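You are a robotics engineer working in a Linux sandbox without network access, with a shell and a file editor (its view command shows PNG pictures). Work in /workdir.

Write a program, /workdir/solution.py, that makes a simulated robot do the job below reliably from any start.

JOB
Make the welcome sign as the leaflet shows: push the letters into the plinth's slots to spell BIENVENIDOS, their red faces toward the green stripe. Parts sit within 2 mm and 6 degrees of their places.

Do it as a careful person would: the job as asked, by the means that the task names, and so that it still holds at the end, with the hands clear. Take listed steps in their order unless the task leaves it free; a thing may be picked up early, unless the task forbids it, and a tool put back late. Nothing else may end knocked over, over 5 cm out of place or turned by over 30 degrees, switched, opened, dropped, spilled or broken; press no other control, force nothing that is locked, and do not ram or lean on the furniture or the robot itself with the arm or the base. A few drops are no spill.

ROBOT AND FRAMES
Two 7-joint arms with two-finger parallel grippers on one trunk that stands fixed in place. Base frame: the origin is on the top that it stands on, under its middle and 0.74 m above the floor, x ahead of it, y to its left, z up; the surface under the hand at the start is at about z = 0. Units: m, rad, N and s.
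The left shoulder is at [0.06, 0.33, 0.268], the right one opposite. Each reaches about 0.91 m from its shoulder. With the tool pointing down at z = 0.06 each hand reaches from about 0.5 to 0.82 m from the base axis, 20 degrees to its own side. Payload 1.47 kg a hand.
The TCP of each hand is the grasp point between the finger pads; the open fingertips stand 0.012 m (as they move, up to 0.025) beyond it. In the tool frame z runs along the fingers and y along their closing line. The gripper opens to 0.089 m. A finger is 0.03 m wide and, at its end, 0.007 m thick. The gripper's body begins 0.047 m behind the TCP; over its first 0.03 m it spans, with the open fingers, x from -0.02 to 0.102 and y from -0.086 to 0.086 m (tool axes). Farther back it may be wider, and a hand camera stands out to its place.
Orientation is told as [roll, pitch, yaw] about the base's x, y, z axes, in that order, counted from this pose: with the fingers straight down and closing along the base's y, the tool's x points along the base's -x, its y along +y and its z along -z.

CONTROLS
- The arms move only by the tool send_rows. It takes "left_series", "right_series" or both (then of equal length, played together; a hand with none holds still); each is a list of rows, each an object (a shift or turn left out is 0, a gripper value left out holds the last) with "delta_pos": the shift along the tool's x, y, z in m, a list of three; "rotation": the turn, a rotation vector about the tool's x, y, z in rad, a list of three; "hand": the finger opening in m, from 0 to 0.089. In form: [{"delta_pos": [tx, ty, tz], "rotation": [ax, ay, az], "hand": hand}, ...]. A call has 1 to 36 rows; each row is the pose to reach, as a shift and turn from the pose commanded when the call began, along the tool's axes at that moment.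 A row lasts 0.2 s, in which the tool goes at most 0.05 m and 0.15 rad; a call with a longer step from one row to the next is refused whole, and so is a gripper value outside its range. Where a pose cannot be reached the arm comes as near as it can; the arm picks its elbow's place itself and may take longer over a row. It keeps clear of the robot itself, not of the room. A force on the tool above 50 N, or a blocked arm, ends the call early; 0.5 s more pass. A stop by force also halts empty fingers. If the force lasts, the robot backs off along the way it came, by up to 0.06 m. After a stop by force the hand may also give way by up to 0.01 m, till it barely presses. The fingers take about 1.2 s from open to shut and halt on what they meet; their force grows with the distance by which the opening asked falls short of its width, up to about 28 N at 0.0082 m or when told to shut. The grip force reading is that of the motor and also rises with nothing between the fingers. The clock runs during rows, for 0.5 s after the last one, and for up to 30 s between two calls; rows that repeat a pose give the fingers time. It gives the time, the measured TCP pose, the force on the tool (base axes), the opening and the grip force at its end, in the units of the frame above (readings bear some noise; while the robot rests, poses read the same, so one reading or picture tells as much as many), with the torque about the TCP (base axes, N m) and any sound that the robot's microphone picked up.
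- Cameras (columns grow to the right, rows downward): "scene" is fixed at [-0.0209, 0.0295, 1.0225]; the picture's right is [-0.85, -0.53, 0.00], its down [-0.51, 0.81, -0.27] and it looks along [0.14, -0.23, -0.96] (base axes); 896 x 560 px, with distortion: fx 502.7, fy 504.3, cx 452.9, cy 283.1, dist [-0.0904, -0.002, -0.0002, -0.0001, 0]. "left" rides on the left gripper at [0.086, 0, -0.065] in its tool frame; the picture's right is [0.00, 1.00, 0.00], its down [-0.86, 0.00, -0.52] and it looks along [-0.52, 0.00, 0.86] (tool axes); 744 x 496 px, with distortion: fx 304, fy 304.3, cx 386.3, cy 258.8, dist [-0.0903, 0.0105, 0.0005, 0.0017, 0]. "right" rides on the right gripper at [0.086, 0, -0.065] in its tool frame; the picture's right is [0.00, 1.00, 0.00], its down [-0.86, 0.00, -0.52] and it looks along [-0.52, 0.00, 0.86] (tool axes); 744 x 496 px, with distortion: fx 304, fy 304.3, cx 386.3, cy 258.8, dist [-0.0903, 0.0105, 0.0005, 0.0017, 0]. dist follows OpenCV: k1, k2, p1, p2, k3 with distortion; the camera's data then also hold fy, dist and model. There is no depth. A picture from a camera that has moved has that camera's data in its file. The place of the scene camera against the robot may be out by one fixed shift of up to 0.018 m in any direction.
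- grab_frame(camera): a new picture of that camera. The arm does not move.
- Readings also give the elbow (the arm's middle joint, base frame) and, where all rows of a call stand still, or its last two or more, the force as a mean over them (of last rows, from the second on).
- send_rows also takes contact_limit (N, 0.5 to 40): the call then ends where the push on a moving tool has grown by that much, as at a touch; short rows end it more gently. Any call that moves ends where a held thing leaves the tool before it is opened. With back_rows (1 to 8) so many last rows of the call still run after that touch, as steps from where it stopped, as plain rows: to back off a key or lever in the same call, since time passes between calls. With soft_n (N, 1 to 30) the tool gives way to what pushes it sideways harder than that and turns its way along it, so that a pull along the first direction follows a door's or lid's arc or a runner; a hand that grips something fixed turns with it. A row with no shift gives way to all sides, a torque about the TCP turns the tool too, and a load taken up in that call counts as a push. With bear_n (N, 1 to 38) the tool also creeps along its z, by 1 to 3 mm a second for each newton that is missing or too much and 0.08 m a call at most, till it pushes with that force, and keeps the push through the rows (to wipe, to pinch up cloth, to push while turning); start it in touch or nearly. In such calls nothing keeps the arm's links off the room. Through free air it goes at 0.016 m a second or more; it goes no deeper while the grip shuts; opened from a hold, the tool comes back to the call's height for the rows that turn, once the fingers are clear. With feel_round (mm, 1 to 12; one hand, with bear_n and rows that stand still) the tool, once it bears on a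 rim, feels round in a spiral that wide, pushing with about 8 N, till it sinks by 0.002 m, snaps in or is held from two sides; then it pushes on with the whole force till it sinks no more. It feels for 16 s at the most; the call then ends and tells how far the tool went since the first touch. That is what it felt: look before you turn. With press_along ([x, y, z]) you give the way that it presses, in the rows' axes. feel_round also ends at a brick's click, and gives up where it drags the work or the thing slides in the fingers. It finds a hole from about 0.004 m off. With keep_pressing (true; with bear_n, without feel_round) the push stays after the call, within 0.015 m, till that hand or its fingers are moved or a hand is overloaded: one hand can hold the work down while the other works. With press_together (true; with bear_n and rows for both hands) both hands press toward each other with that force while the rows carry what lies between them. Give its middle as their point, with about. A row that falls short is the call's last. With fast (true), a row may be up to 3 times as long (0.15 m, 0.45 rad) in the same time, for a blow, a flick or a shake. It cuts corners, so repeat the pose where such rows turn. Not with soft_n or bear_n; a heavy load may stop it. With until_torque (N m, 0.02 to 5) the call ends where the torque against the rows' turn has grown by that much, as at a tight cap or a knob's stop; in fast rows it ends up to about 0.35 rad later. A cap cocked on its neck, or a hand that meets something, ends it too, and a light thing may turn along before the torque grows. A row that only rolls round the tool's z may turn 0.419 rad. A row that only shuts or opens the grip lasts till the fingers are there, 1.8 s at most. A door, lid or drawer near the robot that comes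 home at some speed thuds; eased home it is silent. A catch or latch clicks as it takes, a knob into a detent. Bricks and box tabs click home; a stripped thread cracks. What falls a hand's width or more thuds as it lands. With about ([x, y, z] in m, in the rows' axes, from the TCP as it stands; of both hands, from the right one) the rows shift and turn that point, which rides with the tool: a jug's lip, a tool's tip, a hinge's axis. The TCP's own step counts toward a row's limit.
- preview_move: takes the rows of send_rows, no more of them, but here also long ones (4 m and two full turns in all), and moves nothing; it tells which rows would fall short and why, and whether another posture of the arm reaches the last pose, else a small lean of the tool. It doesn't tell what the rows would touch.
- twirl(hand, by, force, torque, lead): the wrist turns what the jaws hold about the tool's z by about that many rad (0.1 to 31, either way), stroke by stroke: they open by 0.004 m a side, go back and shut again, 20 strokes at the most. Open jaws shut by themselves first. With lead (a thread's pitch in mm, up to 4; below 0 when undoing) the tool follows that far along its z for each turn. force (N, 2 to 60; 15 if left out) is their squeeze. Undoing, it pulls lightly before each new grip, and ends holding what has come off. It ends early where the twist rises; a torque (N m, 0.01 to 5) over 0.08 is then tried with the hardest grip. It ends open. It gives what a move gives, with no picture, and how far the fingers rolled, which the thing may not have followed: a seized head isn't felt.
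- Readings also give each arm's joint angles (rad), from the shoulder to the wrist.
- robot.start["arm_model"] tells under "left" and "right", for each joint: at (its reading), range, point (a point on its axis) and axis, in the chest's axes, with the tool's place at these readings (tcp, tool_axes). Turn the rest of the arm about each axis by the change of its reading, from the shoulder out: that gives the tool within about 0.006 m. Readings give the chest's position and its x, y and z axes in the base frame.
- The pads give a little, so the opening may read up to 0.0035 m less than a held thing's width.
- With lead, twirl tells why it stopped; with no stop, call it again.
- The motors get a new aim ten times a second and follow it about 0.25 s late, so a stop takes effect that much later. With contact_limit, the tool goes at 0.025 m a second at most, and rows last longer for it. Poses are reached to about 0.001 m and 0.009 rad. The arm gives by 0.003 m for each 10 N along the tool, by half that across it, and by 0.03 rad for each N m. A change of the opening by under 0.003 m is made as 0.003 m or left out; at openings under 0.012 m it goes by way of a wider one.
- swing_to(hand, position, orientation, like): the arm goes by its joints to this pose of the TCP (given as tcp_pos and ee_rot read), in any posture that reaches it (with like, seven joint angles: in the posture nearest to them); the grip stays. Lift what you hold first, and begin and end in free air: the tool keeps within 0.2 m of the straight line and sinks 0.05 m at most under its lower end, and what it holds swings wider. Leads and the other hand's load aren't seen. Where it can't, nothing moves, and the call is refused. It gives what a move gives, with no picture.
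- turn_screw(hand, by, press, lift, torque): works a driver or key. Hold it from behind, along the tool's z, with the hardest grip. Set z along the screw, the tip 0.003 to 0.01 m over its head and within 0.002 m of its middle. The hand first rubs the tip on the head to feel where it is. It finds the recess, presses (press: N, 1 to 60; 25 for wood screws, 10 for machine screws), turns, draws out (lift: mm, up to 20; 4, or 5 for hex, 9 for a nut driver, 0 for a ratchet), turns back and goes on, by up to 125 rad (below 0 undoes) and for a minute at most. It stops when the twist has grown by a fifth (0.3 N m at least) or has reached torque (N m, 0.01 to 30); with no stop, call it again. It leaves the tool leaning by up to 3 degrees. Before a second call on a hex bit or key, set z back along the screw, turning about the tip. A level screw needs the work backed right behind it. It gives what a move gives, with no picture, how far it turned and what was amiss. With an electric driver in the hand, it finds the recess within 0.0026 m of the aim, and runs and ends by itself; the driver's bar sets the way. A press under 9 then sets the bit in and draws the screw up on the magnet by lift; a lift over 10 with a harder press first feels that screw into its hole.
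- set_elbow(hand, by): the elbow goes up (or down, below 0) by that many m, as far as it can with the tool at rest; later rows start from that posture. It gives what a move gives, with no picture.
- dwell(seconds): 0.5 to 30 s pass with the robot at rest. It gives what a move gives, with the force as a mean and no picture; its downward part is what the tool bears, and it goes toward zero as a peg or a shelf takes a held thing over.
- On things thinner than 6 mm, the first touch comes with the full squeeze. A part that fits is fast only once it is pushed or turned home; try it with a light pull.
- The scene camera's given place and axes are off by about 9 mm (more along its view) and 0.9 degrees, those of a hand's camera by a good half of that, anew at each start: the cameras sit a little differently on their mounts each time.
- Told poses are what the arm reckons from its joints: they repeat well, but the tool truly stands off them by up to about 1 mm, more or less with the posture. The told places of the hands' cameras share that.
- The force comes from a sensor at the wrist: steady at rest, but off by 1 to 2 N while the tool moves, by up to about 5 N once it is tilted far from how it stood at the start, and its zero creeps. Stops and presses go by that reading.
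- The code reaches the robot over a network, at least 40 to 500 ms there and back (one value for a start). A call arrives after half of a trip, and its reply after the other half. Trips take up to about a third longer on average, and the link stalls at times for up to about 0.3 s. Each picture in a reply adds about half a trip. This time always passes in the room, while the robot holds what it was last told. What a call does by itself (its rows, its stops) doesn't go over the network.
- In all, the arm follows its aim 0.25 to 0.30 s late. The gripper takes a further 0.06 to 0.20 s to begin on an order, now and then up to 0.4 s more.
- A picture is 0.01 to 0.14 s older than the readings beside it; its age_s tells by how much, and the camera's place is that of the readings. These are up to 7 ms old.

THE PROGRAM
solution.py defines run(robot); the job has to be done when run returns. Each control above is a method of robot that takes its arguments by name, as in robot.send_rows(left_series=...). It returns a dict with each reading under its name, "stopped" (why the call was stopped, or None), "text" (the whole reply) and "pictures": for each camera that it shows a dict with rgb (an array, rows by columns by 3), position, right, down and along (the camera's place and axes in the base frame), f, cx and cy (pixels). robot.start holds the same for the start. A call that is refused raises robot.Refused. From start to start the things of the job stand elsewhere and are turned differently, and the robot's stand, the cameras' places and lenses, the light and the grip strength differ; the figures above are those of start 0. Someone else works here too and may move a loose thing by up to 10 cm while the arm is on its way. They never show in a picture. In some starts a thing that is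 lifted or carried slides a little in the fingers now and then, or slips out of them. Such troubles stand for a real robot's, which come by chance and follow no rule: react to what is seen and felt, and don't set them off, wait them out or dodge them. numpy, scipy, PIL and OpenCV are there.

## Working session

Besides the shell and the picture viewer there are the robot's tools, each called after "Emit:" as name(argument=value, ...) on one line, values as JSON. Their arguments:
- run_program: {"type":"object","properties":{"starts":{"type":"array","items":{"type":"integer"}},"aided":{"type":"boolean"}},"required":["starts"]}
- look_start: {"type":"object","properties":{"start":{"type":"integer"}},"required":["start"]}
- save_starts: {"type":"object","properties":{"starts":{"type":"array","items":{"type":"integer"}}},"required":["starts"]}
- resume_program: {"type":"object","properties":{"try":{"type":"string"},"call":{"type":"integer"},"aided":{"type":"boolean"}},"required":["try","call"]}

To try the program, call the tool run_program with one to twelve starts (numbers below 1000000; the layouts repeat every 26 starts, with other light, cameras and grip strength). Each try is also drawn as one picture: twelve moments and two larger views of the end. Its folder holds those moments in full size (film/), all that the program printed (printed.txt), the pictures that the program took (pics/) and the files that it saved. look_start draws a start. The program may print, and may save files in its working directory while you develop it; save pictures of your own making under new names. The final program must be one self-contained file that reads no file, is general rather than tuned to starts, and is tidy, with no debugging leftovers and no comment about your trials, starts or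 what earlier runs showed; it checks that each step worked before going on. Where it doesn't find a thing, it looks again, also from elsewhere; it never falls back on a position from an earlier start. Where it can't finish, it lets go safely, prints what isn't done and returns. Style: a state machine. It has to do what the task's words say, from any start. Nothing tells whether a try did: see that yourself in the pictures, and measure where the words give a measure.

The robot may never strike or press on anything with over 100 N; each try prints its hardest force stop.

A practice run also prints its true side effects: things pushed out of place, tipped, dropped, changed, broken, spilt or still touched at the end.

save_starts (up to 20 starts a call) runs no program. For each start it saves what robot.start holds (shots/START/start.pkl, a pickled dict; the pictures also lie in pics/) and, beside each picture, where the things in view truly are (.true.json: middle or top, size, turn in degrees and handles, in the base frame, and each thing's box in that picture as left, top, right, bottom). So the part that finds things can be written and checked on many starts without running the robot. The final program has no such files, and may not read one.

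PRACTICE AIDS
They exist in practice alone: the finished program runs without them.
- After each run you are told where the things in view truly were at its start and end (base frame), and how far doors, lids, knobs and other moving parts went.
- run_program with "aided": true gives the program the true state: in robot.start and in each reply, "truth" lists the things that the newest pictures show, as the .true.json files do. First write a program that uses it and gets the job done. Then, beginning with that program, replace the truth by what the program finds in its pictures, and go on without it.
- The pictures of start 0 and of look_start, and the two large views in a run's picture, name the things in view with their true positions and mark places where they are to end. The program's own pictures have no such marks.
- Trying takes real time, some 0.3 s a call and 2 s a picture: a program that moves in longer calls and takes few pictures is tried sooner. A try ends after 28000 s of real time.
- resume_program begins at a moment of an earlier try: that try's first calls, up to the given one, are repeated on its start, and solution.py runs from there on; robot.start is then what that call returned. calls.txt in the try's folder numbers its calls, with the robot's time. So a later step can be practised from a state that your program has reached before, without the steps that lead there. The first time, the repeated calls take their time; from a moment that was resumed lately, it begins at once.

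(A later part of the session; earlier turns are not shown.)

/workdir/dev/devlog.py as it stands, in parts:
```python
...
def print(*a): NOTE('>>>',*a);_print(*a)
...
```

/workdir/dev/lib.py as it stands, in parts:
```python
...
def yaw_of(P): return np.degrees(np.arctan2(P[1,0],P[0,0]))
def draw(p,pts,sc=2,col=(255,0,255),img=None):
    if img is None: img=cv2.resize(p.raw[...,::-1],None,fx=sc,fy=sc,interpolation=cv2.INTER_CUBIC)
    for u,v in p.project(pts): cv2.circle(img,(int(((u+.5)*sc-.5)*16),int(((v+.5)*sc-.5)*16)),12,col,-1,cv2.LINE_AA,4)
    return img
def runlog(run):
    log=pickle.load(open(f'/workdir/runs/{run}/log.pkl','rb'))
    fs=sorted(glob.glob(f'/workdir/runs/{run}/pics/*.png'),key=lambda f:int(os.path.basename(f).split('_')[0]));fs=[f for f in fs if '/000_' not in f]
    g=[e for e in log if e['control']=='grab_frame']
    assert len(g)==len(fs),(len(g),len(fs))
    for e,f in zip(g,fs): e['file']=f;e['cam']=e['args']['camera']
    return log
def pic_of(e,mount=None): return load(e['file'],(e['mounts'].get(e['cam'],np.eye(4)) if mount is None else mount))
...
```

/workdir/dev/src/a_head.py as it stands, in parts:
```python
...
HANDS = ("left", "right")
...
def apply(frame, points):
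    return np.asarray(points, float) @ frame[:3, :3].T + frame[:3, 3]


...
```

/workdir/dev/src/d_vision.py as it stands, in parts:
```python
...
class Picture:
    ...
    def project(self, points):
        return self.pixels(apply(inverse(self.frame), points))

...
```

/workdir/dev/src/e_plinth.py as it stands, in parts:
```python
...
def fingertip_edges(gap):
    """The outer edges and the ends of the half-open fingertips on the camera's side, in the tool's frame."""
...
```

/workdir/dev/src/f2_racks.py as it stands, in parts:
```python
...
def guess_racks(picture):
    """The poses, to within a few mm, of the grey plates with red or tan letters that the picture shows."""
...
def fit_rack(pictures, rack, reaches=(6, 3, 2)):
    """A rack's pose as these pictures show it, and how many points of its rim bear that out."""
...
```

```bash
cd /workdir/dev; cat src/g_arm.py src/h_job.py
```

```text
# ---------------------------------------------------------------------------------------------
# Moving the arms
# ---------------------------------------------------------------------------------------------

ROW_SHIFT, ROW_TURN, MOST_ROWS = 0.03, 0.12, 36
PARKED = np.array([-2.3, -0.1, 0, 2.0, 0, 1.25, 0.8])       # swung back, out of the other arm's way
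CAMERA_ON_TOOL = np.array([0.086, 0, -0.065])
CLEAR_SIGHT = np.radians(15)    # the hand's camera sees past the fingers at this angle to them


class Setback(Exception):
    """A step did not work."""


def view(target, heading, slant=CLEAR_SIGHT, distance=0.25):
    """The tool's pose from which its camera sees the target, looking along heading at slant from straight down."""
    tool = tool_pose((0, 0, 0), (0, CLEAR_SIGHT - slant, heading))
    sight = np.array([np.sin(slant) * np.cos(heading), np.sin(slant) * np.sin(heading), -np.cos(slant)])
    return shifted(tool, target - distance * sight - apply(tool, CAMERA_ON_TOOL))


class Cell:
    """The robot with its newest readings, its two arms and the space they share."""

    def __init__(self, robot):
        self.robot = robot
        self.readings = dict(robot.start)
        self.space = Space()
        self.arms = {hand: Arm(self, hand) for hand in HANDS}

    def call(self, control, **arguments):
        try:
            reply = getattr(self.robot, control)(**arguments)
        except self.robot.Refused as refusal:
            raise Setback(f"{control} was refused: {refusal}") from None
        self.readings.update(reply)
        return reply


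class Arm:
    def __init__(self, cell, hand):
        self.cell = cell
        self.hand = hand
        self.mount = np.eye(4)
        self.aim = self.tool

    def reading(self, name):
        return np.array(self.cell.readings[f"{self.hand}_{name}"], float)

    @property
    def tool(self):
        return tool_pose(self.reading("tcp_pos"), self.reading("ee_rot"))

    @property
    def joints(self):
        return self.reading("joint angles")

    @property
    def gap(self):
        return float(self.reading("finger_gap"))

    @property
    def other(self):
        return self.cell.arms[other_hand(self.hand)]

    def look(self):
        return Picture(self.cell.call("grab_frame", camera=self.hand)["pictures"][self.hand], self.mount)

    def send(self, rows, **options):
        return self.cell.call("send_rows", **{f"{self.hand}_series": rows}, **options)

    def reach(self, target, step=ROW_SHIFT, **options):
        """Moves the tool straight toward a pose.  Returns whether it got there."""
        move = inverse(self.aim) @ target
        shift, turn = move[:3, 3], turn_of(move)
        count = int(np.clip(np.ceil(max(np.linalg.norm(shift) / step, np.linalg.norm(turn) / ROW_TURN)), 1, MOST_ROWS))
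        reply = self.send([{"delta_pos": (shift * k / count).tolist(), "rotation": (turn * k / count).tolist()}
                           for k in range(1, count + 1)], **options)
        distance, angle = apart(self.tool, target)
        arrived = not reply["stopped"] and distance < 0.004 and angle < 0.04
        self.aim = target if arrived else self.tool
        return arrived

    def go(self, target, step=ROW_SHIFT, **options):
        """Moves the tool straight to a pose."""
        if not self.reach(target, step, **options):
            raise Setback(f"the {self.hand} hand was stopped short")

    def rise(self, height):
        """Lifts the tool to about this height.  After a push the controller's aim is not known exactly."""
        self.reach(raised(self.aim, max(height - self.aim[2, 3], 0)))
        self.aim = self.tool
        if self.aim[2, 3] < height - 0.02:
            raise Setback(f"the {self.hand} hand does not come up")

    def bear(self, force, **options):
        self.send([{}] * 6, bear_n=force, **options)
        self.aim = self.tool

    def grip(self, opening):
        self.send([{"hand": opening}])

    def swing(self, joints, splits=2):
        """Swings to a posture; in halves, and at last by rows, where the controller finds no way."""
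        target = tool_at(self.hand, joints)
        angles = Rotation.from_matrix(target[:3, :3] @ TOOL_DOWN).as_euler("xyz")
        try:
            reply = self.cell.call("swing_to", hand=self.hand, position=target[:3, 3].tolist(),
                                   orientation=angles.tolist(), like=joints.tolist())
        except Setback:
            if splits:
                self.swing((self.joints + joints) / 2, splits - 1)
                self.swing(joints, splits - 1)
            else:
                self.go(target)
            return
        if reply["stopped"] or apart(self.tool, target)[0] > 0.005:
            self.aim = self.tool
            raise Setback(f"the {self.hand} arm was stopped on its way")
        self.aim = target

    def travel(self, joints):
        """Swings to a posture by a clear way."""
        if abs(joints - self.joints).max() < 0.01:
            return
        route = self.cell.space.route(self.hand, self.joints, joints, self.other.joints)
        if route is None:
            raise Setback(f"the {self.hand} arm has no clear way")
        for via in route:
            self.swing(via)

    def park(self):
        if abs(self.joints - PARKED).max() > 0.3:
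            self.travel(PARKED)

    def best_of(self, candidates, clearances):
        """The best of some postures: far from everything and near to the present one.  None if none is clear."""
        merit = np.minimum(clearances, AMPLE) - detour(candidates, self.joints)
        return candidates[np.argmax(merit - (clearances <= 0))] if (clearances > 0).any() else None

    def posture_for(self, tool, other):
        candidates = postures(self.hand, tool)
        candidates = candidates[abs(candidates[:, 2]) < 1.7]
        return self.best_of(candidates, self.cell.space.clearance(self.hand, candidates, other) - 0.004)

    def look_from(self, views):
        """A picture from the first of these poses that the arm can take; None if it can take none."""
        for tool in views:
            joints = self.posture_for(tool, self.other.joints)
            if joints is not None:
                self.travel(joints)
                return self.look()
        return None


# ---------------------------------------------------------------------------------------------
# The job
# ---------------------------------------------------------------------------------------------

OPENING = 0.03
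HOVER_HEIGHT = 0.19             # of the TCP: a held letter passes over the standing ones
ASIDE = pose((0, 0.022, 0))     # a plain part of the plinth's top, behind a slot
MOST_SETBACKS = 30

# Where the hands look for the plinth and the racks: the hand and the middle of its view along the bench.
LOOKOUTS = (("left", 0.15), ("right", -0.5), ("right", -0.2), ("left", -0.1), ("left", 0.3), ("right", -0.65))


class State(Enum):
    WITHDRAW = auto()
    FIND_PLINTH = auto()
    CALIBRATE = auto()
    TAKE_STOCK = auto()
    CHOOSE = auto()
    PICK = auto()
    CARRY = auto()
    ALIGN = auto()
    INSERT = auto()
    RELEASE = auto()
    CHECK_SIGN = auto()
    GIVE_UP = auto()
    FINISH = auto()
    DONE = auto()


def hovering(tool):
    return raised(tool, HOVER_HEIGHT - tool[2, 3])


def lookout_views(y):
    return [view((x, y, 0), 0, np.radians(25), distance) for x in (0.17, 0.22, 0.27) for distance in (0.33, 0.29)]


class SignMaker:
    """The state machine.  Each state is a method of the same name that returns the next state."""

    def __init__(self, robot):
        self.cell = Cell(robot)
        self.space = self.cell.space
        self.arm = self.cell.arms["left"]       # the arm at work
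        self.plinth = None
        self.calibrated = set()
        self.racks = []
        self.stock = []                         # the letters that stand in the racks
        self.filled = 0                         # how many letters are home
        self.letter = None                      # the letter that is being fetched or held
        self.hold = None                        # its pose in the tool's frame while it is held
        self.posture = None                     # the posture in which it is to be picked
        self.setbacks = 0

    def run(self):
        state = State.WITHDRAW
        while state is not State.DONE:
            try:
                NOTE("==", state.name)
                state = getattr(self, state.name.lower())()
            except Setback as setback:
                print(f"{state.name}: {setback}")
                state = self.after_setback(state)

    def after_setback(self, state):
        self.setbacks += 1
        if state in (State.GIVE_UP, State.FINISH):
            return State.DONE
        return State.GIVE_UP

    # ----- Helpers -----

    def engage(self, hand):
        """Gives the bench to one arm."""
        self.arm = self.cell.arms[hand]
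        self.arm.other.park()
        return self.arm

    def slot(self):
        """The pose of the next letter when it is home."""
        return seat(self.plinth, SLOT_X[self.filled])

    def holds_letter(self):
        return abs(self.arm.gap - THICKNESS) < 0.003

    # ----- Survey -----

    def withdraw(self):
        """Half shuts the hands, and brings one that is over the leaflet up and back toward its shoulder."""
        for arm in self.cell.arms.values():
            arm.grip(OPENING)
            too_far = arm.tool[0, 3] - 0.3
            if too_far > 0:
                arm.go(raised(arm.aim, max(0.36 - arm.aim[2, 3], 0)))
                homeward = (link_frames(arm.hand, arm.joints)[0, 0, :3, 3] - arm.aim[:3, 3]) * (1, 1, 0)
                arm.go(shifted(arm.aim, homeward * too_far / -homeward[0] - 0.03 * UP))
        return State.FIND_PLINTH

    def find_plinth(self):
        for hand, y in LOOKOUTS:
            picture = self.engage(hand).look_from(lookout_views(y))
            found = picture and guess_plinth([picture], self.filled)
            if found is not None:
                self.plinth = found
                corners = apply(found, [(*corner, 0) for corner in rectangle(0, 0, PLINTH_LENGTH, PLINTH_WIDTH)])
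                self.space.easel_foot = corners[:, 0].max()
                return State.CALIBRATE
        raise Setback("the plinth is not to be seen")

    def calibrate(self):
        """Finds how each hand's camera truly sits, by looking at the plinth from several sides."""
        for hand in ("right", "left"):
            if hand in self.calibrated:
                continue
            arm, pictures = self.engage(hand), []
            nearer = np.sign(self.plinth[1, 0]) * (0.09 if hand == "left" else 0.02)
            spots = apply(self.plinth, [(nearer + x, 0, 0) for x in np.linspace(-0.06, 0.06, 4)])
            for heading in np.radians((0, 90, 180, -90)):
                spots = spots[::-1]
                picture = len(pictures) < 3 and arm.look_from(view(spot, heading) for spot in spots)
                if picture:
                    pictures.append(picture)
            result = len(pictures) > 1 and calibrate(pictures, self.plinth, self.filled)
            if not result:
                raise Setback(f"the {hand} camera's pictures of the plinth do not agree")
            arm.mount, self.plinth = result
            NOTE("mount", arm.mount[:3, 3], turn_of(arm.mount), self.plinth[:2, 3])
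            self.calibrated.add(hand)
        return State.TAKE_STOCK

    def take_stock(self):
        """Finds the racks and reads their letters: from the robot's side, and if some are missing from the far side."""
        wanted = WORD[self.filled:]
        for far_side in (False, True):
            self.racks, readings = [], []
            for hand, y in LOOKOUTS:
                picture = self.engage(hand).look_from(lookout_views(y))
                for rack in guess_racks(picture) if picture else ():
                    if all(apart(rack, known)[0] > 0.05 for known in self.racks):
                        readings += self.read_rack(rack, picture, far_side)
                self.stock = spell(readings, wanted)
                if len(self.stock) == len(wanted):
                    return State.CHOOSE
        raise Setback("letters are missing")

    def read_rack(self, rack, first_picture, far_side):
        if rack[0, 1] < 0:
            rack = rack @ HALF_TURN
        heading = np.arctan2(rack[1, 1], rack[0, 1])
        middle = rack[:3, 3] + LETTER_HEIGHT / 2 * UP
        pictures = [first_picture]
        for turn, slant, back in ((0, 35, 0), (0, 45, 0.03)) + ((np.pi, 35, 0),) * far_side:
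            pictures.append(self.arm.look_from(
                view(middle - back * rack[:3, 1], heading + turn + aside, np.radians(slant - less), distance)
                for less in (0, 7, 14) for aside in (0, -0.3, 0.3) for distance in (0.23, 0.26)))
        pictures = [picture for picture in pictures if picture]
        rack, support = fit_rack(pictures, rack)
        if support < 40:
            return []
        self.racks.append(rack)
        readings = [read_slot(pictures, seat(rack, x, y)) for x, y in RACK_SLOTS]
        NOTE("rack", rack[:2, 3], support, *["%s %.2f %.2f" % (list(GLYPHS)[r.likeness.argmax()], r.likeness.max(), np.diff(np.sort(r.likeness))[-1]) for r in readings])
        return readings

    # ----- One letter -----

    def choose(self):
        """Settles on the next letter, the arm and the posture that suit both its rack and its slot."""
        if self.filled == len(WORD):
            return State.CHECK_SIGN
        options = []
        for letter in self.stock:
            if letter.glyph.name != WORD[self.filled]:
                continue
            grasp = inverse(usual_hold(letter.glyph))
            for arm in self.cell.arms.values():
                (picks, pick_room), (puts, put_room) = (
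                    self.space.working_postures(arm.hand, hovering(place @ grasp), place @ grasp, PARKED)
                    for place in (letter.place, self.slot()))
                if len(picks) and len(puts):
                    onward = (np.minimum(put_room, AMPLE) - detour(picks[:, None], puts)).max(axis=1)
                    merit = np.minimum(pick_room, AMPLE) + onward - detour(picks, arm.joints) / 2
                    options.append((merit.max(), letter, arm.hand, picks[merit.argmax()]))
        if not options:
            raise Setback(f"no arm can bring a {WORD[self.filled]} to its slot")
        _, self.letter, hand, self.posture = max(options, key=lambda option: option[0])
        NOTE("choose", self.letter.glyph.name, hand, [(o[2], round(float(o[0]), 3)) for o in options])
        self.engage(hand)
        return State.PICK

    def pick(self):
        arm, (glyph, place) = self.arm, self.letter
        arm.travel(self.posture)
        rack = min(self.racks, key=lambda known: apart(known, place)[0])
        seen, support = fit_rack([arm.look()], rack)
        NOTE("rack", support, (inverse(rack) @ seen)[:2, 3] * 1000)
        if support > 25:
            place = seen @ inverse(rack) @ place
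        hold = usual_hold(glyph)
        grasp = place @ inverse(hold)
        arm.go(raised(grasp, 0.04))
        arm.go(grasp, 0.01, contact_limit=8)
        arm.grip(0.0)
        if not self.holds_letter():
            raise Setback(f"the {glyph.name} is not in the fingers")
        self.stock = [letter for letter in self.stock if letter is not self.letter]
        self.hold = slipped(hold, slide_between(hold, inverse(arm.tool) @ place))
        arm.go(raised(grasp, 0.02), 0.005)
        arm.go(hovering(grasp))
        return State.CARRY

    def carry(self):
        arm = self.arm
        home = self.slot() @ inverse(self.hold)
        joints = arm.best_of(*self.space.working_postures(arm.hand, hovering(home), home, arm.other.joints))
        if joints is None:
            raise Setback(f"the {arm.hand} arm does not reach the slot")
        arm.travel(joints)
        return State.ALIGN

    def align(self):
        """Looks, high and low beside the slot, where the plinth is and whether the letter has slid."""
        arm, glyph = self.arm, self.letter.glyph
        spreads = []
        for height in (0.09, 0.03):
            arm.go(raised(self.slot() @ ASIDE @ inverse(self.hold), height))
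            picture = arm.look()
            seen = fit_plinth(picture, self.plinth, self.filled)
            if seen is None:
                self.plinth = guess_plinth([picture], self.filled)
                if self.plinth is None:
                    raise Setback("the plinth is not where it was")
                arm.go(hovering(arm.aim))
                return State.CARRY
            self.plinth = seen
            spreads.append(outline_spread(picture, arm.tool, self.hold, glyph))
        spread, eye = np.min(spreads, axis=0), apply(inverse(arm.tool), picture.frame[:3, 3])
        NOTE("spread", np.round(np.array(spreads) * 125, 1).tolist())
        if abs(spread).max() > 0.009:
            guess = estimate_hold(self.hold, glyph, eye, spread)
            beside = self.slot() @ ASIDE @ inverse(guess)
            arm.go(raised(beside, TAB_LENGTH + 0.006))
            if arm.reach(raised(beside, TAB_LENGTH - 0.008), 0.001, contact_limit=3):
                raise Setback("the tab did not touch the plinth")
            self.hold = estimate_hold(self.hold, glyph, eye, spread, arm.tool)
            NOTE("hold", slide_between(usual_hold(glyph), guess) * (1000, 1000, 57), slide_between(usual_hold(glyph), self.hold) * (1000, 1000, 57))
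            arm.go(raised(self.slot() @ ASIDE @ inverse(self.hold), TAB_LENGTH + 0.008))
            arm.look()
        return State.INSERT

    def insert(self):
        """Lowers the tab into the slot, feeling for it if need be, and pushes the letter home."""
        arm = self.arm
        home = self.slot() @ inverse(self.hold)

        def shortfall():
            return (arm.tool @ self.hold)[2, 3] - self.slot()[2, 3]

        arm.go(raised(home, TAB_LENGTH + 0.01))
        arm.reach(raised(home, -0.002), 0.002, contact_limit=5)
        NOTE("short", shortfall())
        if shortfall() > TAB_LENGTH - 0.003:
            arm.bear(10, feel_round=5)
        arm.bear(10, soft_n=2)
        NOTE("short", shortfall())
        if shortfall() > 0.0015:
            raise Setback(f"the {self.letter.glyph.name} does not go home")
        return State.RELEASE

    def release(self):
        arm = self.arm
        arm.grip(OPENING)
        self.hold = None
        self.filled += 1
        arm.rise(HOVER_HEIGHT)
        return State.CHOOSE

    # ----- The end -----

    def check_sign(self):
        for x in (-0.12, 0, 0.12):
            self.engage("right").look_from(view(apply(self.plinth, (x, 0, 0.03)), np.arctan2(self.plinth[1, 1], self.plinth[0, 1]), np.radians(slant), 0.23) for slant in (45, 38, 30, 22, 15))
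        return State.FINISH

    def give_up(self):
        print("Not done:", WORD[self.filled:])
        arm = self.arm
        arm.reach(hovering(arm.aim))
        if arm.gap < 0.004:
            arm.grip(OPENING)
            x, y = arm.tool[:2, 3]
            self.engage("right").look_from(view((x, y, 0), 0, distance=0.3) for x in (0.25, 0.2, 0.3))
            arm.look_from(view((x, y, 0), np.pi, distance=0.3) for x in (0.25, 0.2, 0.3))
        return State.FINISH

    def finish(self):
        return State.DONE


def run(robot):
    SignMaker(robot).run()
```

```bash
cd /workdir/dev; cat devlog.py lib.py exp4.py; cat /tmp/t28.py
```

```text
import pickle as _pk, time as _tm, traceback as _tb
np.set_printoptions(precision=4, suppress=True, linewidth=220)
_LOG=[];TRUTH={};_OUT=[]
def NOTE(*a): _OUT.append(' '.join(map(str,a)))
_print=print
def print(*a): NOTE('>>>',*a);_print(*a)
_call=Cell.call
def _logged(self, control, **a):
    try: r=_call(self, control, **a)
    except Setback as e:
        NOTE('   !!',e);_LOG.append(dict(control=control,args=a,refused=str(e)));raise
    if 'truth' in r: TRUTH['now']=r['truth']
    e=dict(control=control,args=a,reply={k:v for k,v in r.items() if k!='pictures'},tools={h:self.arms[h].tool for h in HANDS},joints={h:self.arms[h].joints for h in HANDS},gaps={h:self.arms[h].gap for h in HANDS},mounts={h:self.arms[h].mount for h in HANDS},n=len(_LOG)+1,job=_snap())
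    _LOG.append(e)
    if control=='grab_frame':
        T=self.arms[a['camera']].tool if a['camera']!='scene' else np.eye(4)
        near=[t for t in r.get('truth',[]) if 'letter' in t['name'] and np.linalg.norm(np.array(t['centre'])-apply(T,(0,0,0.032)))<0.03]
        NOTE(f"   #{len(_LOG)} pic {a['camera']}", *[(t['name'][11:],'in tool',(apply(inverse(T),t['centre'])*1000).round(1),t['tilt']) for t in near])
    elif control=='preview_move':
        NOTE(f"   #{len(_LOG)} preview {r['text'][:200]}")
    else:
        h=a.get('hand') or ('left' if 'left_series' in a else 'right')
        extra=[l[:120] for l in r['text'].split('\n') if not l.startswith(('left_','right_','clock','chest','head','pictures','truth','stopped')) and 'joints allow' not in l]
        mm=lambda v:' '.join('%.1f'%(x*1000) for x in v)
        NOTE(f"   #{len(_LOG)} {r['clock']} {control[:5]} {h[0]} [{mm(r[h+'_tcp_pos'])}] [{' '.join('%.1f'%x for x in np.degrees(r[h+'_ee_rot']))}] F{r[h+'_force']} g{r[h+'_finger_gap']*1000:.1f}", f"q{np.round(r[h+'_joint angles'],1).tolist()}".replace(' ','') if control=='swing_to' else '', ' '.join(f'{k[:4]}={v}' for k,v in a.items() if k in('contact_limit','bear_n','feel_round','soft_n')), (r['stopped'] or '').split(': ',1)[-1].split(';')[0][:70], *extra)
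    return r
Cell.call=_logged
_JOB=[]
def _snap():
    if not _JOB: return {}
    j=_JOB[0];return dict(plinth=j.plinth,filled=j.filled,hold=j.hold,letter=j.letter and j.letter.glyph.name,racks=list(j.racks),stock=[(l.glyph.name,l.place) for l in j.stock],easel=j.space.easel_foot)
def run(robot):
    try:
        _JOB.append(SignMaker(robot))
        if '_run' in globals(): _run(_JOB[0])
        else: _JOB[0].run()
    except Exception: print(_tb.format_exc())
    _pk.dump(_LOG,open('log.pkl','wb'));open('notes.txt','w').write('\n'.join(_OUT)+'\n')
    _print('filled',_JOB[0].filled,'calls',len(_LOG),'clock',_JOB[0].cell.readings['clock'])
def down(x,y,z,yaw,pitch=0,roll=0): return tool_pose((x,y,z),np.radians([roll,pitch,yaw]))
import glob,json,pickle,sys,time,os
from PIL import Image
exec(''.join(open(f).read() for f in sorted(glob.glob('/workdir/dev/src/*.py'))))
def NOTE(*a): print("   note",*a)
np.set_printoptions(precision=4, suppress=True, linewidth=220)
def load(path,mount=np.eye(4)):
    d=json.load(open(path[:-4]+'.json'));d['rgb']=np.array(Image.open(path).convert('RGB'))
    p=Picture(d,mount);p.path=path;p.raw=d['rgb'];return p
def pics(run,cam): return [load(f) for f in sorted(glob.glob(f'/workdir/runs/{run}/pics/*_{cam}.png'))]
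def yaw_of(P): return np.degrees(np.arctan2(P[1,0],P[0,0]))
def draw(p,pts,sc=2,col=(255,0,255),img=None):
    if img is None: img=cv2.resize(p.raw[...,::-1],None,fx=sc,fy=sc,interpolation=cv2.INTER_CUBIC)
    for u,v in p.project(pts): cv2.circle(img,(int(((u+.5)*sc-.5)*16),int(((v+.5)*sc-.5)*16)),12,col,-1,cv2.LINE_AA,4)
    return img
def runlog(run):
    log=pickle.load(open(f'/workdir/runs/{run}/log.pkl','rb'))
    fs=sorted(glob.glob(f'/workdir/runs/{run}/pics/*.png'),key=lambda f:int(os.path.basename(f).split('_')[0]));fs=[f for f in fs if '/000_' not in f]
    g=[e for e in log if e['control']=='grab_frame']
    assert len(g)==len(fs),(len(g),len(fs))
    for e,f in zip(g,fs): e['file']=f;e['cam']=e['args']['camera']
    return log
def pic_of(e,mount=None): return load(e['file'],(e['mounts'].get(e['cam'],np.eye(4)) if mount is None else mount))
sys.path.append('/workdir/dev');from mont import mont
GRASP=pose((0,0,0.051))@np.diag([1,-1,-1,1.])
PARK=np.array([-2.3,-0.1,0,2.0,0,1.25,0.8])
def best(A,hover,low):
    q,c=A.cell.space.working_postures(A.hand,hover,low,A.other.joints)
    return A.ranked(q,c)[0]
def frame(o,x,z):
    F=pose(o);F[:3,:3]=np.column_stack((unit(np.array(x,float)),np.cross(unit(np.array(z,float)),unit(np.array(x,float))),unit(np.array(z,float))));return F
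def _run(robot):
    c=Cell(robot);L,R=c.arms['left'],c.arms['right']
    L.grip(0.03);R.grip(0.03)
    t=L.tool;L.go(raised(t,max(0,0.36-t[2,3])));L.go(down(0.3,0.05,0.33,0))
    L.travel_to(down(0.2,0.1,0.28,0));p1=L.look()
    P=guess_plinth([p1]);x,y=P[:2,3]
    c.space.easel_foot=max(apply(P,[(a,b,0) for a in(-.2225,.2225) for b in (-.045,.045)])[:,0])
    for A in (L,R):
        ps=[]
        for v in [(x+0.03,y+0.1,0.22,0),(x,y+0.1,0.2,90),(x-0.02,y+0.1,0.22,180)]:
            A.travel_to(down(*v));ps.append(A.look())
        A.mount,P,ag,v=calibrate(ps,guess_plinth(ps[:1]),0);print('mount',v[4:10],P[:3,3])
        if A is L: L.travel_to(down(0.28,0.25,0.3,0))
    for name,xy,A in [('B',(.175,-.52),R),('I',(.175,-.46),R),('E',(.235,-.52),R),('D',(.115,-.52),R),('N',(.175,.15),L),('V',(.115,.21),L),('O',(.235,.21),L),('S',(.115,.15),L)]:
      try:
        O=A.other;sg=1 if A is R else -1
        O.travel_to(down(0.28,sg*0.2,0.3,0))
        print(name);A.grip(0.03)
        g=pose((*xy,0.019),(0,0,-np.pi/2))@GRASP;h=raised(g,0.12)
        A.travel(best(A,h,g))
        A.go(raised(g,0.03));A.go(g,step=0.01,contact_limit=8);A.grip(0.0)
        A.go(raised(g,0.02),step=0.005);A.go(h);A.look();qh=A.joints
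        F=frame((0.26,0,0.22),(-sg,0,0),(0,-sg,1))
        A.travel_to(F@GRASP);A.look()
        E=F@frame((0,0,0.016),(0,0,-1),(0,1,0))
        O.grip(0.06)
        O.travel_to(E@pose((-0.04,0,-0.13)))
        O.go(E@pose((-0.045,0,-0.07)));O.look()
        O.go(E@pose((0,0,-0.05)));O.look()
        if name=='B':
            for dz in (0.02,0.0):
              for d in (0.035,0.025,0.018):
                if O.go(E@pose((dz,0,-d)),contact_limit=4): O.look();A.look()
        O.go(E@pose((0,0,-0.13)))
        A.travel(qh);A.go(h);A.go(raised(g,0.018));A.go(raised(g,-0.001),step=0.002,contact_limit=4)
        if A.tool[2,3]>g[2,3]+0.008: A.send([{}]*4,bear_n=10,feel_round=5);A.aim=A.tool
        A.look();A.grip(0.03);A.go(h)
      except Blocked as e: print('blocked',e);return
exec(open('/workdir/dev/lib.py').read())
def NOTE(*a):pass
R=[]
for run in ('017_start0','017_start1','017_start2','017_start3','013_start0','010_start9','011_start20'):
    log=runlog(run)
    for h in HANDS:
        M=log[-1]['mounts'][h]
        if np.allclose(M,np.eye(4)): continue
        es=[e for e in log if e['control']=='grab_frame' and e['cam']==h and abs(e['tools'][h][2,2]+1)<1e-3 and e['gaps'][h]>0.02 and e['tools'][h][2,3]<0.25][:3]
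        ps=[pic_of(e,M) for e in es];Ts=[e['tools'][h] for e in es];g=es[0]['gaps'][h]
        S=[Sighting(p,fingertip_edges(g),is_dark) for p in ps]
        v,ag=fit(S,lambda v:[inverse(p.frame)@T@pose((v[2]*0.6,v[0],v[1]-v[2]*0.8)) for p,T in zip(ps,Ts)],(0.003,0.003,0.003),(7,4,2))
        R.append(v)
        out=''
        if run[:3]=='017':
            m,P=calibrate([pic_of(e,np.eye(4)) for e in es],Ts,g,log[-1]['job']['plinth'],0)
            D=inverse(M)@m;out=(D[:3,3]*1000).round(1),(turn_of(D)*1000).round(1),P[:2,3]
        print(run,h,g,(v*1000).round(2),[len(a) for a in ag],*out)
print(np.mean(R,0)*1000,np.std(R,0)*1000)
for run in ('017_start0','017_start1','017_start2','017_start3'):
    log=runlog(run)
    for e in log:
        if e['control']=='grab_frame' and not e['job']['letter'] and not np.allclose(e['mounts'][e['cam']],np.eye(4)):
            p=pic_of(e);print(run,e['n'],[(x[:2,3].round(3).tolist(),int(yaw_of(x)),fit_rack([p],x)[1]) for x in guess_racks(p)])
```

```bash
cd /workdir/dev; time python3 /tmp/t28.py; cat runs/017_start0/printed.txt 2>/dev/null | tail -20; ls /workdir/runs/017_start0; cat /workdir/runs/017_start0/printed.txt | tail -40
```

```text
017_start0 left 0.0296 [0.94 0.92 1.7 ] [36, 24, 6] [-0.6  0.7  0.3] [ 2.9 -2.1  6.3] [ 0.2436 -0.1795]
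017_start0 right 0.0296 [-0.14  0.5   0.07] [18, 36, 12] [ 0.2  0.3 -0.4] [ 0.  -0.7  0.9] [ 0.2447 -0.1806]
017_start1 left 0.0296 [0.24 1.59 3.11] [10, 18, 25] [ 0.1  1.2 -0.1] [ 3.1 -0.3 -0.4] [ 0.2403 -0.1897]
017_start1 right 0.03 [0.68 0.62 1.26] [36, 36, 0] [-0.5  0.6  0.4] [ 1.8 -1.   2.1] [ 0.2407 -0.1883]
017_start2 left 0.0296 [0.66 0.03 2.11] [18, 24, 25] [-1.1  0.4  0.9] [ 2.1  2.7 -3.1] [ 0.3005 -0.2747]
017_start2 right 0.03 [-0.18  1.21  0.71] [12, 25, 14] [ 0.1  0.7 -0.5] [ 0.7  0.1 -0.5] [ 0.3018 -0.2754]
017_start3 left 0.03 [0.17 1.01 1.04] [14, 36, 3] [-0.1  0.8 -0.1] [2. 0. 1.] [ 0.26   -0.1503]
017_start3 right 0.0304 [ 0.19  0.01 -0.8 ] [14, 22, 25] [-0.3 -0.1 -0.4] [-0.8  0.7 -1. ] [ 0.2601 -0.1491]
013_start0 left 0.0296 [0.67 0.45 1.94] [22, 36, 13]
013_start0 right 0.0296 [-0.28  0.82  0.26] [36, 22, 13]
010_start9 right 0.0299 [ 0.36  1.16 -0.11] [11, 25, 21]
011_start20 right 0.03 [-0.12  0.34  0.9 ] [14, 36, 11]
[0.2651 0.7229 1.0141] [0.3851 0.4636 1.0449]
017_start0 35 [([0.168, 0.182], 90, 136), ([0.528, 0.03], 81, 40)]
017_start0 37 [([0.168, 0.18], 90, 106)]
017_start0 39 [([0.164, 0.182], 90, 96)]
017_start0 46 [([0.168, -0.49], 90, 128)]
017_start0 48 [([0.17, -0.49], 90, 114)]
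017_start0 50 [([0.164, -0.49], 90, 92)]
017_start1 35 [([0.168, 0.18], 90, 100)]
017_start1 37 [([0.174, 0.18], 90, 101)]
017_start1 39 [([0.164, 0.18], 90, 96)]
017_start1 46 [([0.166, -0.49], 90, 101)]
017_start1 48 [([0.176, -0.49], 90, 112)]
017_start1 50 [([0.164, -0.488], 90, 99)]
017_start2 35 [([0.166, 0.18], 90, 131)]
017_start2 37 [([0.168, 0.182], 90, 102)]
017_start2 39 [([0.162, 0.182], 90, 94)]
017_start2 46 [([0.168, -0.49], 90, 77)]
017_start2 48 [([0.182, -0.49], 90, 65)]
017_start2 50 [([0.164, -0.49], 90, 55)]
017_start2 53 []
017_start2 62 [([0.168, 0.164], 90, 20), ([0.228, -0.472], 21, 4)]
017_start2 69 [([0.168, -0.5], 93, 103)]
017_start2 76 [([0.168, 0.18], 90, 132)]
017_start2 78 [([0.168, 0.182], 90, 102)]
017_start2 80 [([0.162, 0.182], 90, 95)]
017_start2 82 []
017_start2 88 [([0.168, -0.492], 90, 97)]
017_start2 90 [([0.176, -0.49], 90, 96)]
017_start2 92 [([0.162, -0.49], 90, 49)]
017_start2 94 []
017_start3 37 [([0.168, 0.178], 93, 104)]
017_start3 39 [([0.17, 0.18], 90, 105)]
017_start3 41 [([0.164, 0.18], 90, 97)]
017_start3 46 [([0.17, -0.488], 90, 98)]
017_start3 48 [([0.176, -0.488], 90, 112)]
017_start3 50 [([0.164, -0.488], 90, 91)]
calls.txt
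film
film.png
log.pkl
notes.txt
pics
printed.txt
solution.py
filled 11 calls 268 clock 420.8
real	0m42.682s
user	0m40.603s
sys	0m5.140s
```

```bash
cd /workdir; head -120 runs/017_start0/notes.txt | cut -c1-200
```

```text
== WITHDRAW
   #1 1.6 send_ l [384.0 -73.4 329.1] [0.1 0.0 0.0] F[0.0, 0.0, 0.0] g29.6   
   #2 2.6 send_ l [384.0 -73.4 359.7] [0.1 0.0 0.0] F[0.3, 0.2, -0.2] g29.6   
   #3 4.2 send_ l [299.9 31.1 329.7] [-0.1 0.0 0.0] F[0.2, 0.3, 0.0] g29.6   
   #4 5.9 send_ r [65.9 -623.6 331.0] [0.0 0.0 0.0] F[0.0, -0.1, 0.0] g29.6   
== FIND_PLINTH
   #5 7.8 swing r [149.8 -465.1 247.6] [7.4 -0.4 -5.3] F[-0.2, -0.6, -0.5] g29.6 q[-1.7,-1.2,0.4,2.7,0.4,1.7,1.7]  
   #6 10.6 swing r [-235.9 -663.6 279.7] [0.5 -0.4 2.4] F[-0.2, -0.2, 0.2] g29.6 q[-2.2,-0.1,-0.1,2.0,-0.0,1.3,0.8]  
   #7 12.4 swing l [126.1 149.9 249.8] [-0.2 -10.0 -0.2] F[0.2, 0.2, 0.1] g29.6 q[1.1,-1.2,0.2,2.8,0.0,1.4,-2.0]  
   #8 pic left
== CALIBRATE
   #9 14.4 swing l [225.9 297.9 264.0] [5.7 -19.2 56.2] F[0.2, 0.0, -0.3] g29.6 q[0.5,-1.1,0.1,2.7,-0.3,1.6,-1.6]  
   #10 18.0 swing l [-116.9 616.0 457.4] [8.9 20.4 -38.2] F[0.7, -0.2, 0.3] g29.6 q[-1.9,-0.7,-0.2,2.1,-0.1,1.4,0.4]  
   #11 19.7 swing l [-237.5 663.0 279.4] [-0.5 -0.3 -2.3] F[0.1, -0.2, 0.3] g29.6 q[-2.2,-0.1,-0.1,2.0,-0.0,1.3,0.8]  
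   #12 22.1 swing r [-81.0 -564.3 187.7] [9.9 -20.3 31.6] F[-0.2, -1.0, -0.5] g29.6 q[-2.0,-0.3,-0.1,2.4,-0.0,1.4,0.5]  
   #13 24.6 swing r [218.9 -547.2 200.1] [0.5 3.8 -169.6] F[-0.6, -0.5, -0.1] g29.6 q[-0.6,-0.8,-0.4,2.7,-0.2,1.1,-0.9]  
   #14 27.8 swing r [251.4 -212.3 214.1] [-0.1 -0.2 0.0] F[-0.3, -0.2, -0.1] g29.6 q[0.9,-1.0,-0.3,2.8,-0.2,1.3,-2.4]  
   #15 pic right
   #16 30.6 swing r [262.4 -74.5 214.5] [0.1 0.1 90.1] F[0.2, -0.2, 0.3] g29.6 q[2.5,-1.5,-1.0,2.4,-1.1,1.9,-2.8]  
   #17 pic right
   #18 34.5 swing r [253.0 -268.8 197.1] [-0.1 2.6 -92.6] F[-0.1, -0.2, 0.2] g29.6 q[1.1,-1.3,-0.6,2.8,-0.6,1.5,-0.6]  
   #19 36.7 swing r [208.6 -212.4 214.7] [0.0 -0.1 -179.9] F[-0.2, -0.6, 0.0] g29.6 q[-0.2,-1.3,0.6,2.8,0.6,1.6,-0.0]  
   #20 pic right
calibrate [107, 309, 107, 309]
mount [ 0.0072 -0.0009 -0.0095] [-0.0002  0.0017  0.0063] [ 0.2448 -0.1806]
   #21 39.4 swing r [236.5 -436.9 200.6] [-1.5 -1.4 134.3] F[0.0, -0.2, -0.2] g29.6 q[-1.0,-1.1,0.4,2.8,0.3,1.4,-0.1]  
   #22 41.9 swing r [-97.2 -510.8 204.1] [10.1 -11.3 -5.4] F[0.0, -0.7, -0.7] g29.6 q[-2.4,-0.6,0.1,2.6,0.1,1.4,0.8]  
   #23 44.1 swing r [-236.3 -662.3 279.8] [0.3 -0.2 2.2] F[-0.3, -0.1, 0.1] g29.6 q[-2.2,-0.1,-0.1,2.0,-0.0,1.2,0.8]  
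   #24 47.2 swing l [-184.2 605.7 518.2] [3.0 31.8 -63.2] F[0.3, 0.8, 0.1] g29.6 q[-1.3,-0.9,-0.5,1.9,-0.5,1.4,0.2]  
   #25 49.8 swing l [204.2 612.1 352.8] [-4.3 11.5 -57.2] F[0.4, 0.1, 0.3] g29.6 q[-1.3,-0.6,0.3,2.2,-0.1,1.5,1.1]  
   #26 53.8 swing l [363.6 267.3 243.0] [-4.1 -7.6 120.3] F[0.5, 0.4, 0.2] g29.6 q[-0.6,-0.7,0.7,2.5,0.3,1.3,-1.1]  
   #27 56.1 swing l [274.4 -152.2 214.9] [0.1 0.2 0.1] F[0.1, -0.2, 0.1] g29.6 q[0.1,0.6,1.4,1.8,-0.6,1.3,-1.6]  
   #28 pic left
   #29 58.2 swing l [285.2 -14.1 214.9] [0.1 0.0 90.4] F[0.2, 0.2, -0.1] g29.6 q[0.0,-0.3,0.9,2.3,0.3,1.1,-0.8]  
   #30 pic left
   #31 61.5 swing l [231.9 -151.3 215.3] [-0.1 0.1 -179.8] F[0.0, 0.0, 0.2] g29.6 q[0.5,0.2,0.8,1.9,-0.2,1.1,1.3]  
   #32 pic left
calibrate [237, 237, 237, 237]
mount [ 0.001   0.0003 -0.0063] [-0.0062  0.0033 -0.0055] [ 0.2439 -0.1796]
== TAKE_STOCK
   #33 65.2 swing l [269.6 148.2 215.5] [0.1 0.9 115.4] F[-0.1, 0.2, 0.0] g29.6 q[0.6,-0.7,0.1,2.7,0.1,1.1,-0.5]  
   #34 67.2 swing l [126.7 150.5 250.3] [0.0 -10.3 0.0] F[0.3, 0.2, 0.0] g29.6 q[1.7,-1.1,-0.2,2.8,-0.3,1.5,-1.5]  
   #35 pic left
   #36 69.4 swing l [141.1 182.0 204.7] [0.2 -20.0 0.1] F[0.1, 0.5, 0.2] g29.6 q[1.8,-1.4,-0.1,3.0,-0.5,1.6,-1.4]  
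   #37 pic left
   #38 70.9 swing l [84.6 182.1 197.7] [0.0 -29.9 0.2] F[0.3, 0.4, 0.6] g29.6 q[1.8,-1.2,0.3,3.0,-0.2,1.5,-1.2]  
   #39 pic left
rack [0.1739 0.1805] 297 V 0.95 0.31 I 0.95 0.49 O 0.90 0.02 S 0.92 0.16 N 0.90 0.26 E 0.87 0.23
   #40 74.1 swing l [262.9 202.2 204.1] [-2.4 -2.3 160.2] F[0.1, 0.0, 0.3] g29.6 q[0.2,-0.8,0.3,2.7,0.2,1.3,0.0]  
   #41 76.9 swing l [176.4 528.0 348.9] [-7.7 -28.9 -74.7] F[-0.1, 0.0, 0.1] g29.6 q[-0.9,-0.5,-0.3,2.1,0.1,1.9,0.7]  
   #42 79.7 swing l [-191.2 518.9 304.1] [-5.5 -10.3 -5.9] F[0.3, 0.4, 0.2] g29.6 q[-2.7,-0.4,0.2,2.2,0.1,1.6,0.5]  
   #43 81.1 swing l [-237.0 662.5 279.6] [-0.8 -0.6 -2.4] F[-0.1, 0.5, 0.4] g29.6 q[-2.2,-0.1,-0.1,2.0,-0.0,1.3,0.8]  
   #44 83.9 swing r [113.1 -518.7 202.6] [28.2 -23.0 -12.7] F[-0.6, -1.1, -0.2] g29.6 q[-1.6,-0.6,-0.1,2.7,0.3,1.5,1.4]  
   #45 85.4 swing r [126.1 -500.4 249.4] [-0.2 -10.1 -0.1] F[-0.9, -0.3, 0.1] g29.6 q[-1.6,-1.2,0.1,2.8,0.3,1.5,1.6]  
   #46 pic right
   #47 87.8 swing r [148.2 -488.6 205.3] [0.1 -20.0 -0.2] F[-0.5, -0.7, -0.6] g29.6 q[-1.8,-1.3,0.2,3.0,0.5,1.5,1.4]  
   #48 pic right
   #49 89.2 swing r [92.0 -488.6 198.2] [-0.3 -30.0 0.1] F[-1.1, -0.9, -0.9] g29.6 q[-2.0,-1.1,-0.1,3.0,0.4,1.6,1.1]  
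   #50 pic right
rack [ 0.1755 -0.4901] 253 N 0.94 0.25 I 0.92 0.49 E 0.30 0.03 D 0.97 0.05 B 0.89 0.07 E 0.87 0.23
== CHOOSE
choose B right [('right', 0.032)]
== PICK
   #51 91.9 swing r [149.6 -482.0 218.2] [3.5 1.6 39.6] F[0.1, 0.3, -0.6] g29.6 q[-0.8,-1.1,-0.1,2.8,-0.2,1.5,1.6]  
   #52 93.6 swing r [174.9 -521.0 189.7] [0.0 -0.1 90.1] F[0.1, 0.0, -0.2] g29.6 q[-0.0,-1.3,-0.8,2.8,-0.7,1.6,1.3]  
   #53 pic right
rack 85 [ 0.2574 -0.6554]
   #54 95.0 send_ r [174.3 -520.7 109.3] [0.1 -0.1 90.0] F[-0.6, -0.8, 0.2] g29.6   
   #55 97.2 send_ r [174.5 -520.6 70.1] [0.0 0.0 90.5] F[0.0, -0.1, -0.5] g29.6  cont=8 
   #56 98.6 send_ r [174.5 -520.5 69.8] [0.0 0.0 90.5] F[0.0, -0.2, -0.4] g8.8   
   #57 101.0 send_ r [174.9 -520.8 89.7] [0.0 0.0 90.5] F[-0.3, -0.4, -0.1] g8.8   
   #58 102.4 send_ r [175.2 -519.3 190.4] [0.1 0.0 90.5] F[-0.3, -0.6, -0.5] g8.8   
== CARRY
   #59 105.1 swing r [293.2 0.5 189.3] [0.1 0.2 74.8] F[-0.1, -0.6, -0.5] g8.8 q[0.5,-0.2,0.4,2.3,0.1,1.0,2.7]  
== ALIGN
   #60 105.9 send_ r [314.7 -5.1 179.5] [0.0 0.2 74.8] F[-0.6, -0.4, -0.2] g8.8   
   #61 pic right ('b', 'in tool', array([-0.3, -0.3, 26.5]), 0)
fit_plinth 203 39 [ 0.0009  0.0017 -0.0014]
   #62 107.3 send_ r [315.9 -7.1 119.6] [0.0 0.2 74.8] F[-0.2, -0.4, -0.4] g8.8   
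   #63 pic right ('b', 'in tool', array([-1.2,  0.2, 26.6]), 0)
fit_plinth 190 33 [-0.0002  0.0004  0.0007]
spread [[-0.3, -0.0], [0.0, -0.3]]
== INSERT
   #64 108.3 send_ r [295.5 -1.4 111.9] [0.0 0.2 74.8] F[0.0, -0.4, 0.0] g8.8   
   #65 111.6 send_ r [295.2 -1.3 89.9] [0.0 0.2 74.8] F[-0.4, -0.6, 0.2] g8.8  cont=5 the force on the tool changed by as much as was asked
short 9.972209016126388e-05
   #66 113.4 send_ r [295.1 -1.4 89.9] [0.0 0.0 74.8] F[-1.6, -1.1, 10.1] g8.8  bear=10 soft=2 
short 9.999999999982245e-05
== RELEASE
   #67 115.1 send_ r [295.0 -1.6 89.8] [0.0 0.2 74.8] F[-0.4, -0.5, 0.3] g29.6   
   #68 116.5 send_ r [294.2 -3.4 184.8] [0.0 0.1 74.7] F[0.1, -0.1, -0.4] g29.6   
== CHOOSE
choose I right [('left', 0.026), ('right', 0.037), ('right', 0.024)]
== PICK
   #69 118.7 swing r [173.8 205.9 189.6] [-0.1 0.1 90.4] F[0.2, -0.3, 0.2] g29.6 q[1.6,0.3,-0.3,1.8,0.1,1.1,2.9]  
   #70 pic right
rack 43 [0.4437 0.6332]
   #71 120.1 send_ r [174.3 206.1 108.7] [0.0 0.1 90.3] F[0.3, -0.6, -0.4] g29.6   
   #72 122.3 send_ r [174.4 205.2 69.4] [0.0 0.1 90.4] F[-0.3, -0.5, 0.3] g29.6  cont=8 
   #73 123.7 send_ r [174.3 205.1 69.3] [0.0 0.1 90.4] F[-0.1, -0.4, 0.3] g8.8   
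   #74 125.3 send_ r [174.1 206.2 89.2] [0.0 0.1 90.4] F[0.1, -0.4, -0.5] g8.8   
   #75 126.8 send_ r [174.6 204.9 189.8] [0.0 0.2 90.4] F[-0.4, -0.5, -0.3] g8.8   
== CARRY
   #76 128.4 swing r [285.4 -38.3 189.4] [-0.1 0.0 74.6] F[-0.4, -0.4, 0.2] g8.8 q[1.2,-0.3,-0.3,2.5,-0.1,1.0,2.8]  
== ALIGN
   #77 129.2 send_ r [306.7 -44.2 178.6] [0.0 0.0 74.7] F[-0.3, -0.3, -0.2] g8.8   
   #78 pic right ('i', 'in tool', array([-4.4, -0.1, 25.6]), 0)
fit_plinth 228 33 [ 0.0001 -0.0004 -0.0006]
   #79 130.6 send_ r [306.0 -44.3 119.4] [-0.1 0.0 74.7] F[-0.1, -0.3, -0.2] g8.8   
   #80 pic right ('i', 'in tool', array([-4.4,  0.2, 25.4]), 0)
fit_plinth 209 29 [-0.0001  0.      0.0001]
spread [[-0.3, -0.3], [0.1, -0.5]]
== INSERT
   #81 131.8 send_ r [284.5 -37.8 111.3] [-0.1 0.0 74.7] F[-0.1, -0.4, -0.4] g8.8   
   #82 135.1 send_ r [284.6 -38.0 89.2] [-0.1 0.0 74.7] F[0.1, 0.0, 0.7] g8.8  cont=5 the force on the tool changed by as much as was asked
short -8.984814835540783e-05
   #83 136.9 send_ r [284.9 -37.6 89.1] [-0.1 0.0 74.7] F[-0.7, -0.9, 9.5] g8.8  bear=10 soft=2 
short -0.0001898481483554107
== RELEASE
   #84 138.9 send_ r [284.8 -37.9 89.1] [-0.1 0.1 74.7] F[0.1, -0.3, -0.1] g29.9   
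```

```bash
cd /workdir/dev; cat > /tmp/t29.py <<'E'
exec(open('/workdir/dev/lib.py').read())
def NOTE(*a):pass
ims=[]
for run in ('017_start0','017_start1','017_start2','017_start3'):
    log=runlog(run)
    for h in HANDS:
        M=log[-1]['mounts'][h]
        es=[e for e in log if e['control']=='grab_frame' and e['cam']==h and abs(e['tools'][h][2,2]+1)<1e-3 and e['gaps'][h]>0.02 and e['tools'][h][2,3]<0.25][:3]
        for e in es:
            p=pic_of(e,M);T=e['tools'][h]
            E=fingertip_edges(e['gaps'][h])
            img=draw(p,apply(T,E.points),3)
            u,v=p.project(apply(T,[(0.015,0,0.02)]))[0]*3
            ims.append(img[int(v)-110:int(v)+110,int(u)-300:int(u)+300])
rows=[np.hstack(ims[i:i+3]) for i in range(0,12,3)]
cv2.imwrite('/workdir/dev/m1.png',np.vstack(rows))
for run in ('017_start0','017_start1','017_start2','017_start3'):
    log=runlog(run)
    g=[e for e in log if e['control']=='grab_frame' and not e['job']['letter'] and not np.allclose(e['mounts'][e['cam']],np.eye(4))]
    for i in range(len(g)-2):
        if abs(g[i]['tools'][g[i]['cam']][2,3]-0.25)<0.005 and abs(g[i+1]['tools'][g[i]['cam']][2,3]-0.205)<0.005:
            ps=[pic_of(e) for e in g[i:i+3]]
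            for x in guess_racks(ps[0]):
                print(run,g[i]['n'],x[:2,3],[(r[0][:2,3].round(4).tolist(),round(yaw_of(r[0]),1),r[1]) for r in (fit_rack(ps,x,re) for re in ((6,3,2),(12,6,3,2)))])
E
python3 /tmp/t29.py
```

```text
017_start0 35 [0.168 0.182] [([0.1739, 0.1805], np.float64(90.3), 338), ([0.1739, 0.1805], np.float64(90.3), 338)]
017_start0 35 [0.528 0.03 ] [([0.5277, 0.0281], np.float64(82.3), 39), ([0.4952, 0.0317], np.float64(83.7), 41)]
017_start0 46 [ 0.168 -0.49 ] [([0.1753, -0.4901], np.float64(90.3), 334), ([0.1753, -0.4901], np.float64(90.3), 334)]
017_start1 35 [0.168 0.18 ] [([0.1745, 0.1788], np.float64(89.8), 276), ([0.1745, 0.1788], np.float64(89.8), 276)]
017_start1 46 [ 0.166 -0.49 ] [([0.175, -0.4894], np.float64(90.0), 277), ([0.175, -0.4894], np.float64(90.0), 277)]
017_start2 35 [0.166 0.18 ] [([0.1736, 0.1803], np.float64(89.9), 328), ([0.1736, 0.1803], np.float64(89.9), 328)]
017_start2 46 [ 0.168 -0.49 ] [([0.1594, -0.4908], np.float64(89.9), 181), ([0.1755, -0.4908], np.float64(89.9), 235)]
017_start2 76 [0.168 0.18 ] [([0.1737, 0.1803], np.float64(89.9), 330), ([0.1737, 0.1803], np.float64(89.9), 330)]
017_start2 88 [ 0.168 -0.492] [([0.1752, -0.4909], np.float64(89.9), 239), ([0.1752, -0.4909], np.float64(89.9), 239)]
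017_start3 37 [0.168 0.178] [([0.1742, 0.1796], np.float64(90.1), 305), ([0.1742, 0.1796], np.float64(90.1), 306)]
017_start3 46 [ 0.17  -0.488] [([0.1751, -0.488], np.float64(90.3), 269), ([0.1751, -0.488], np.float64(90.3), 269)]
```

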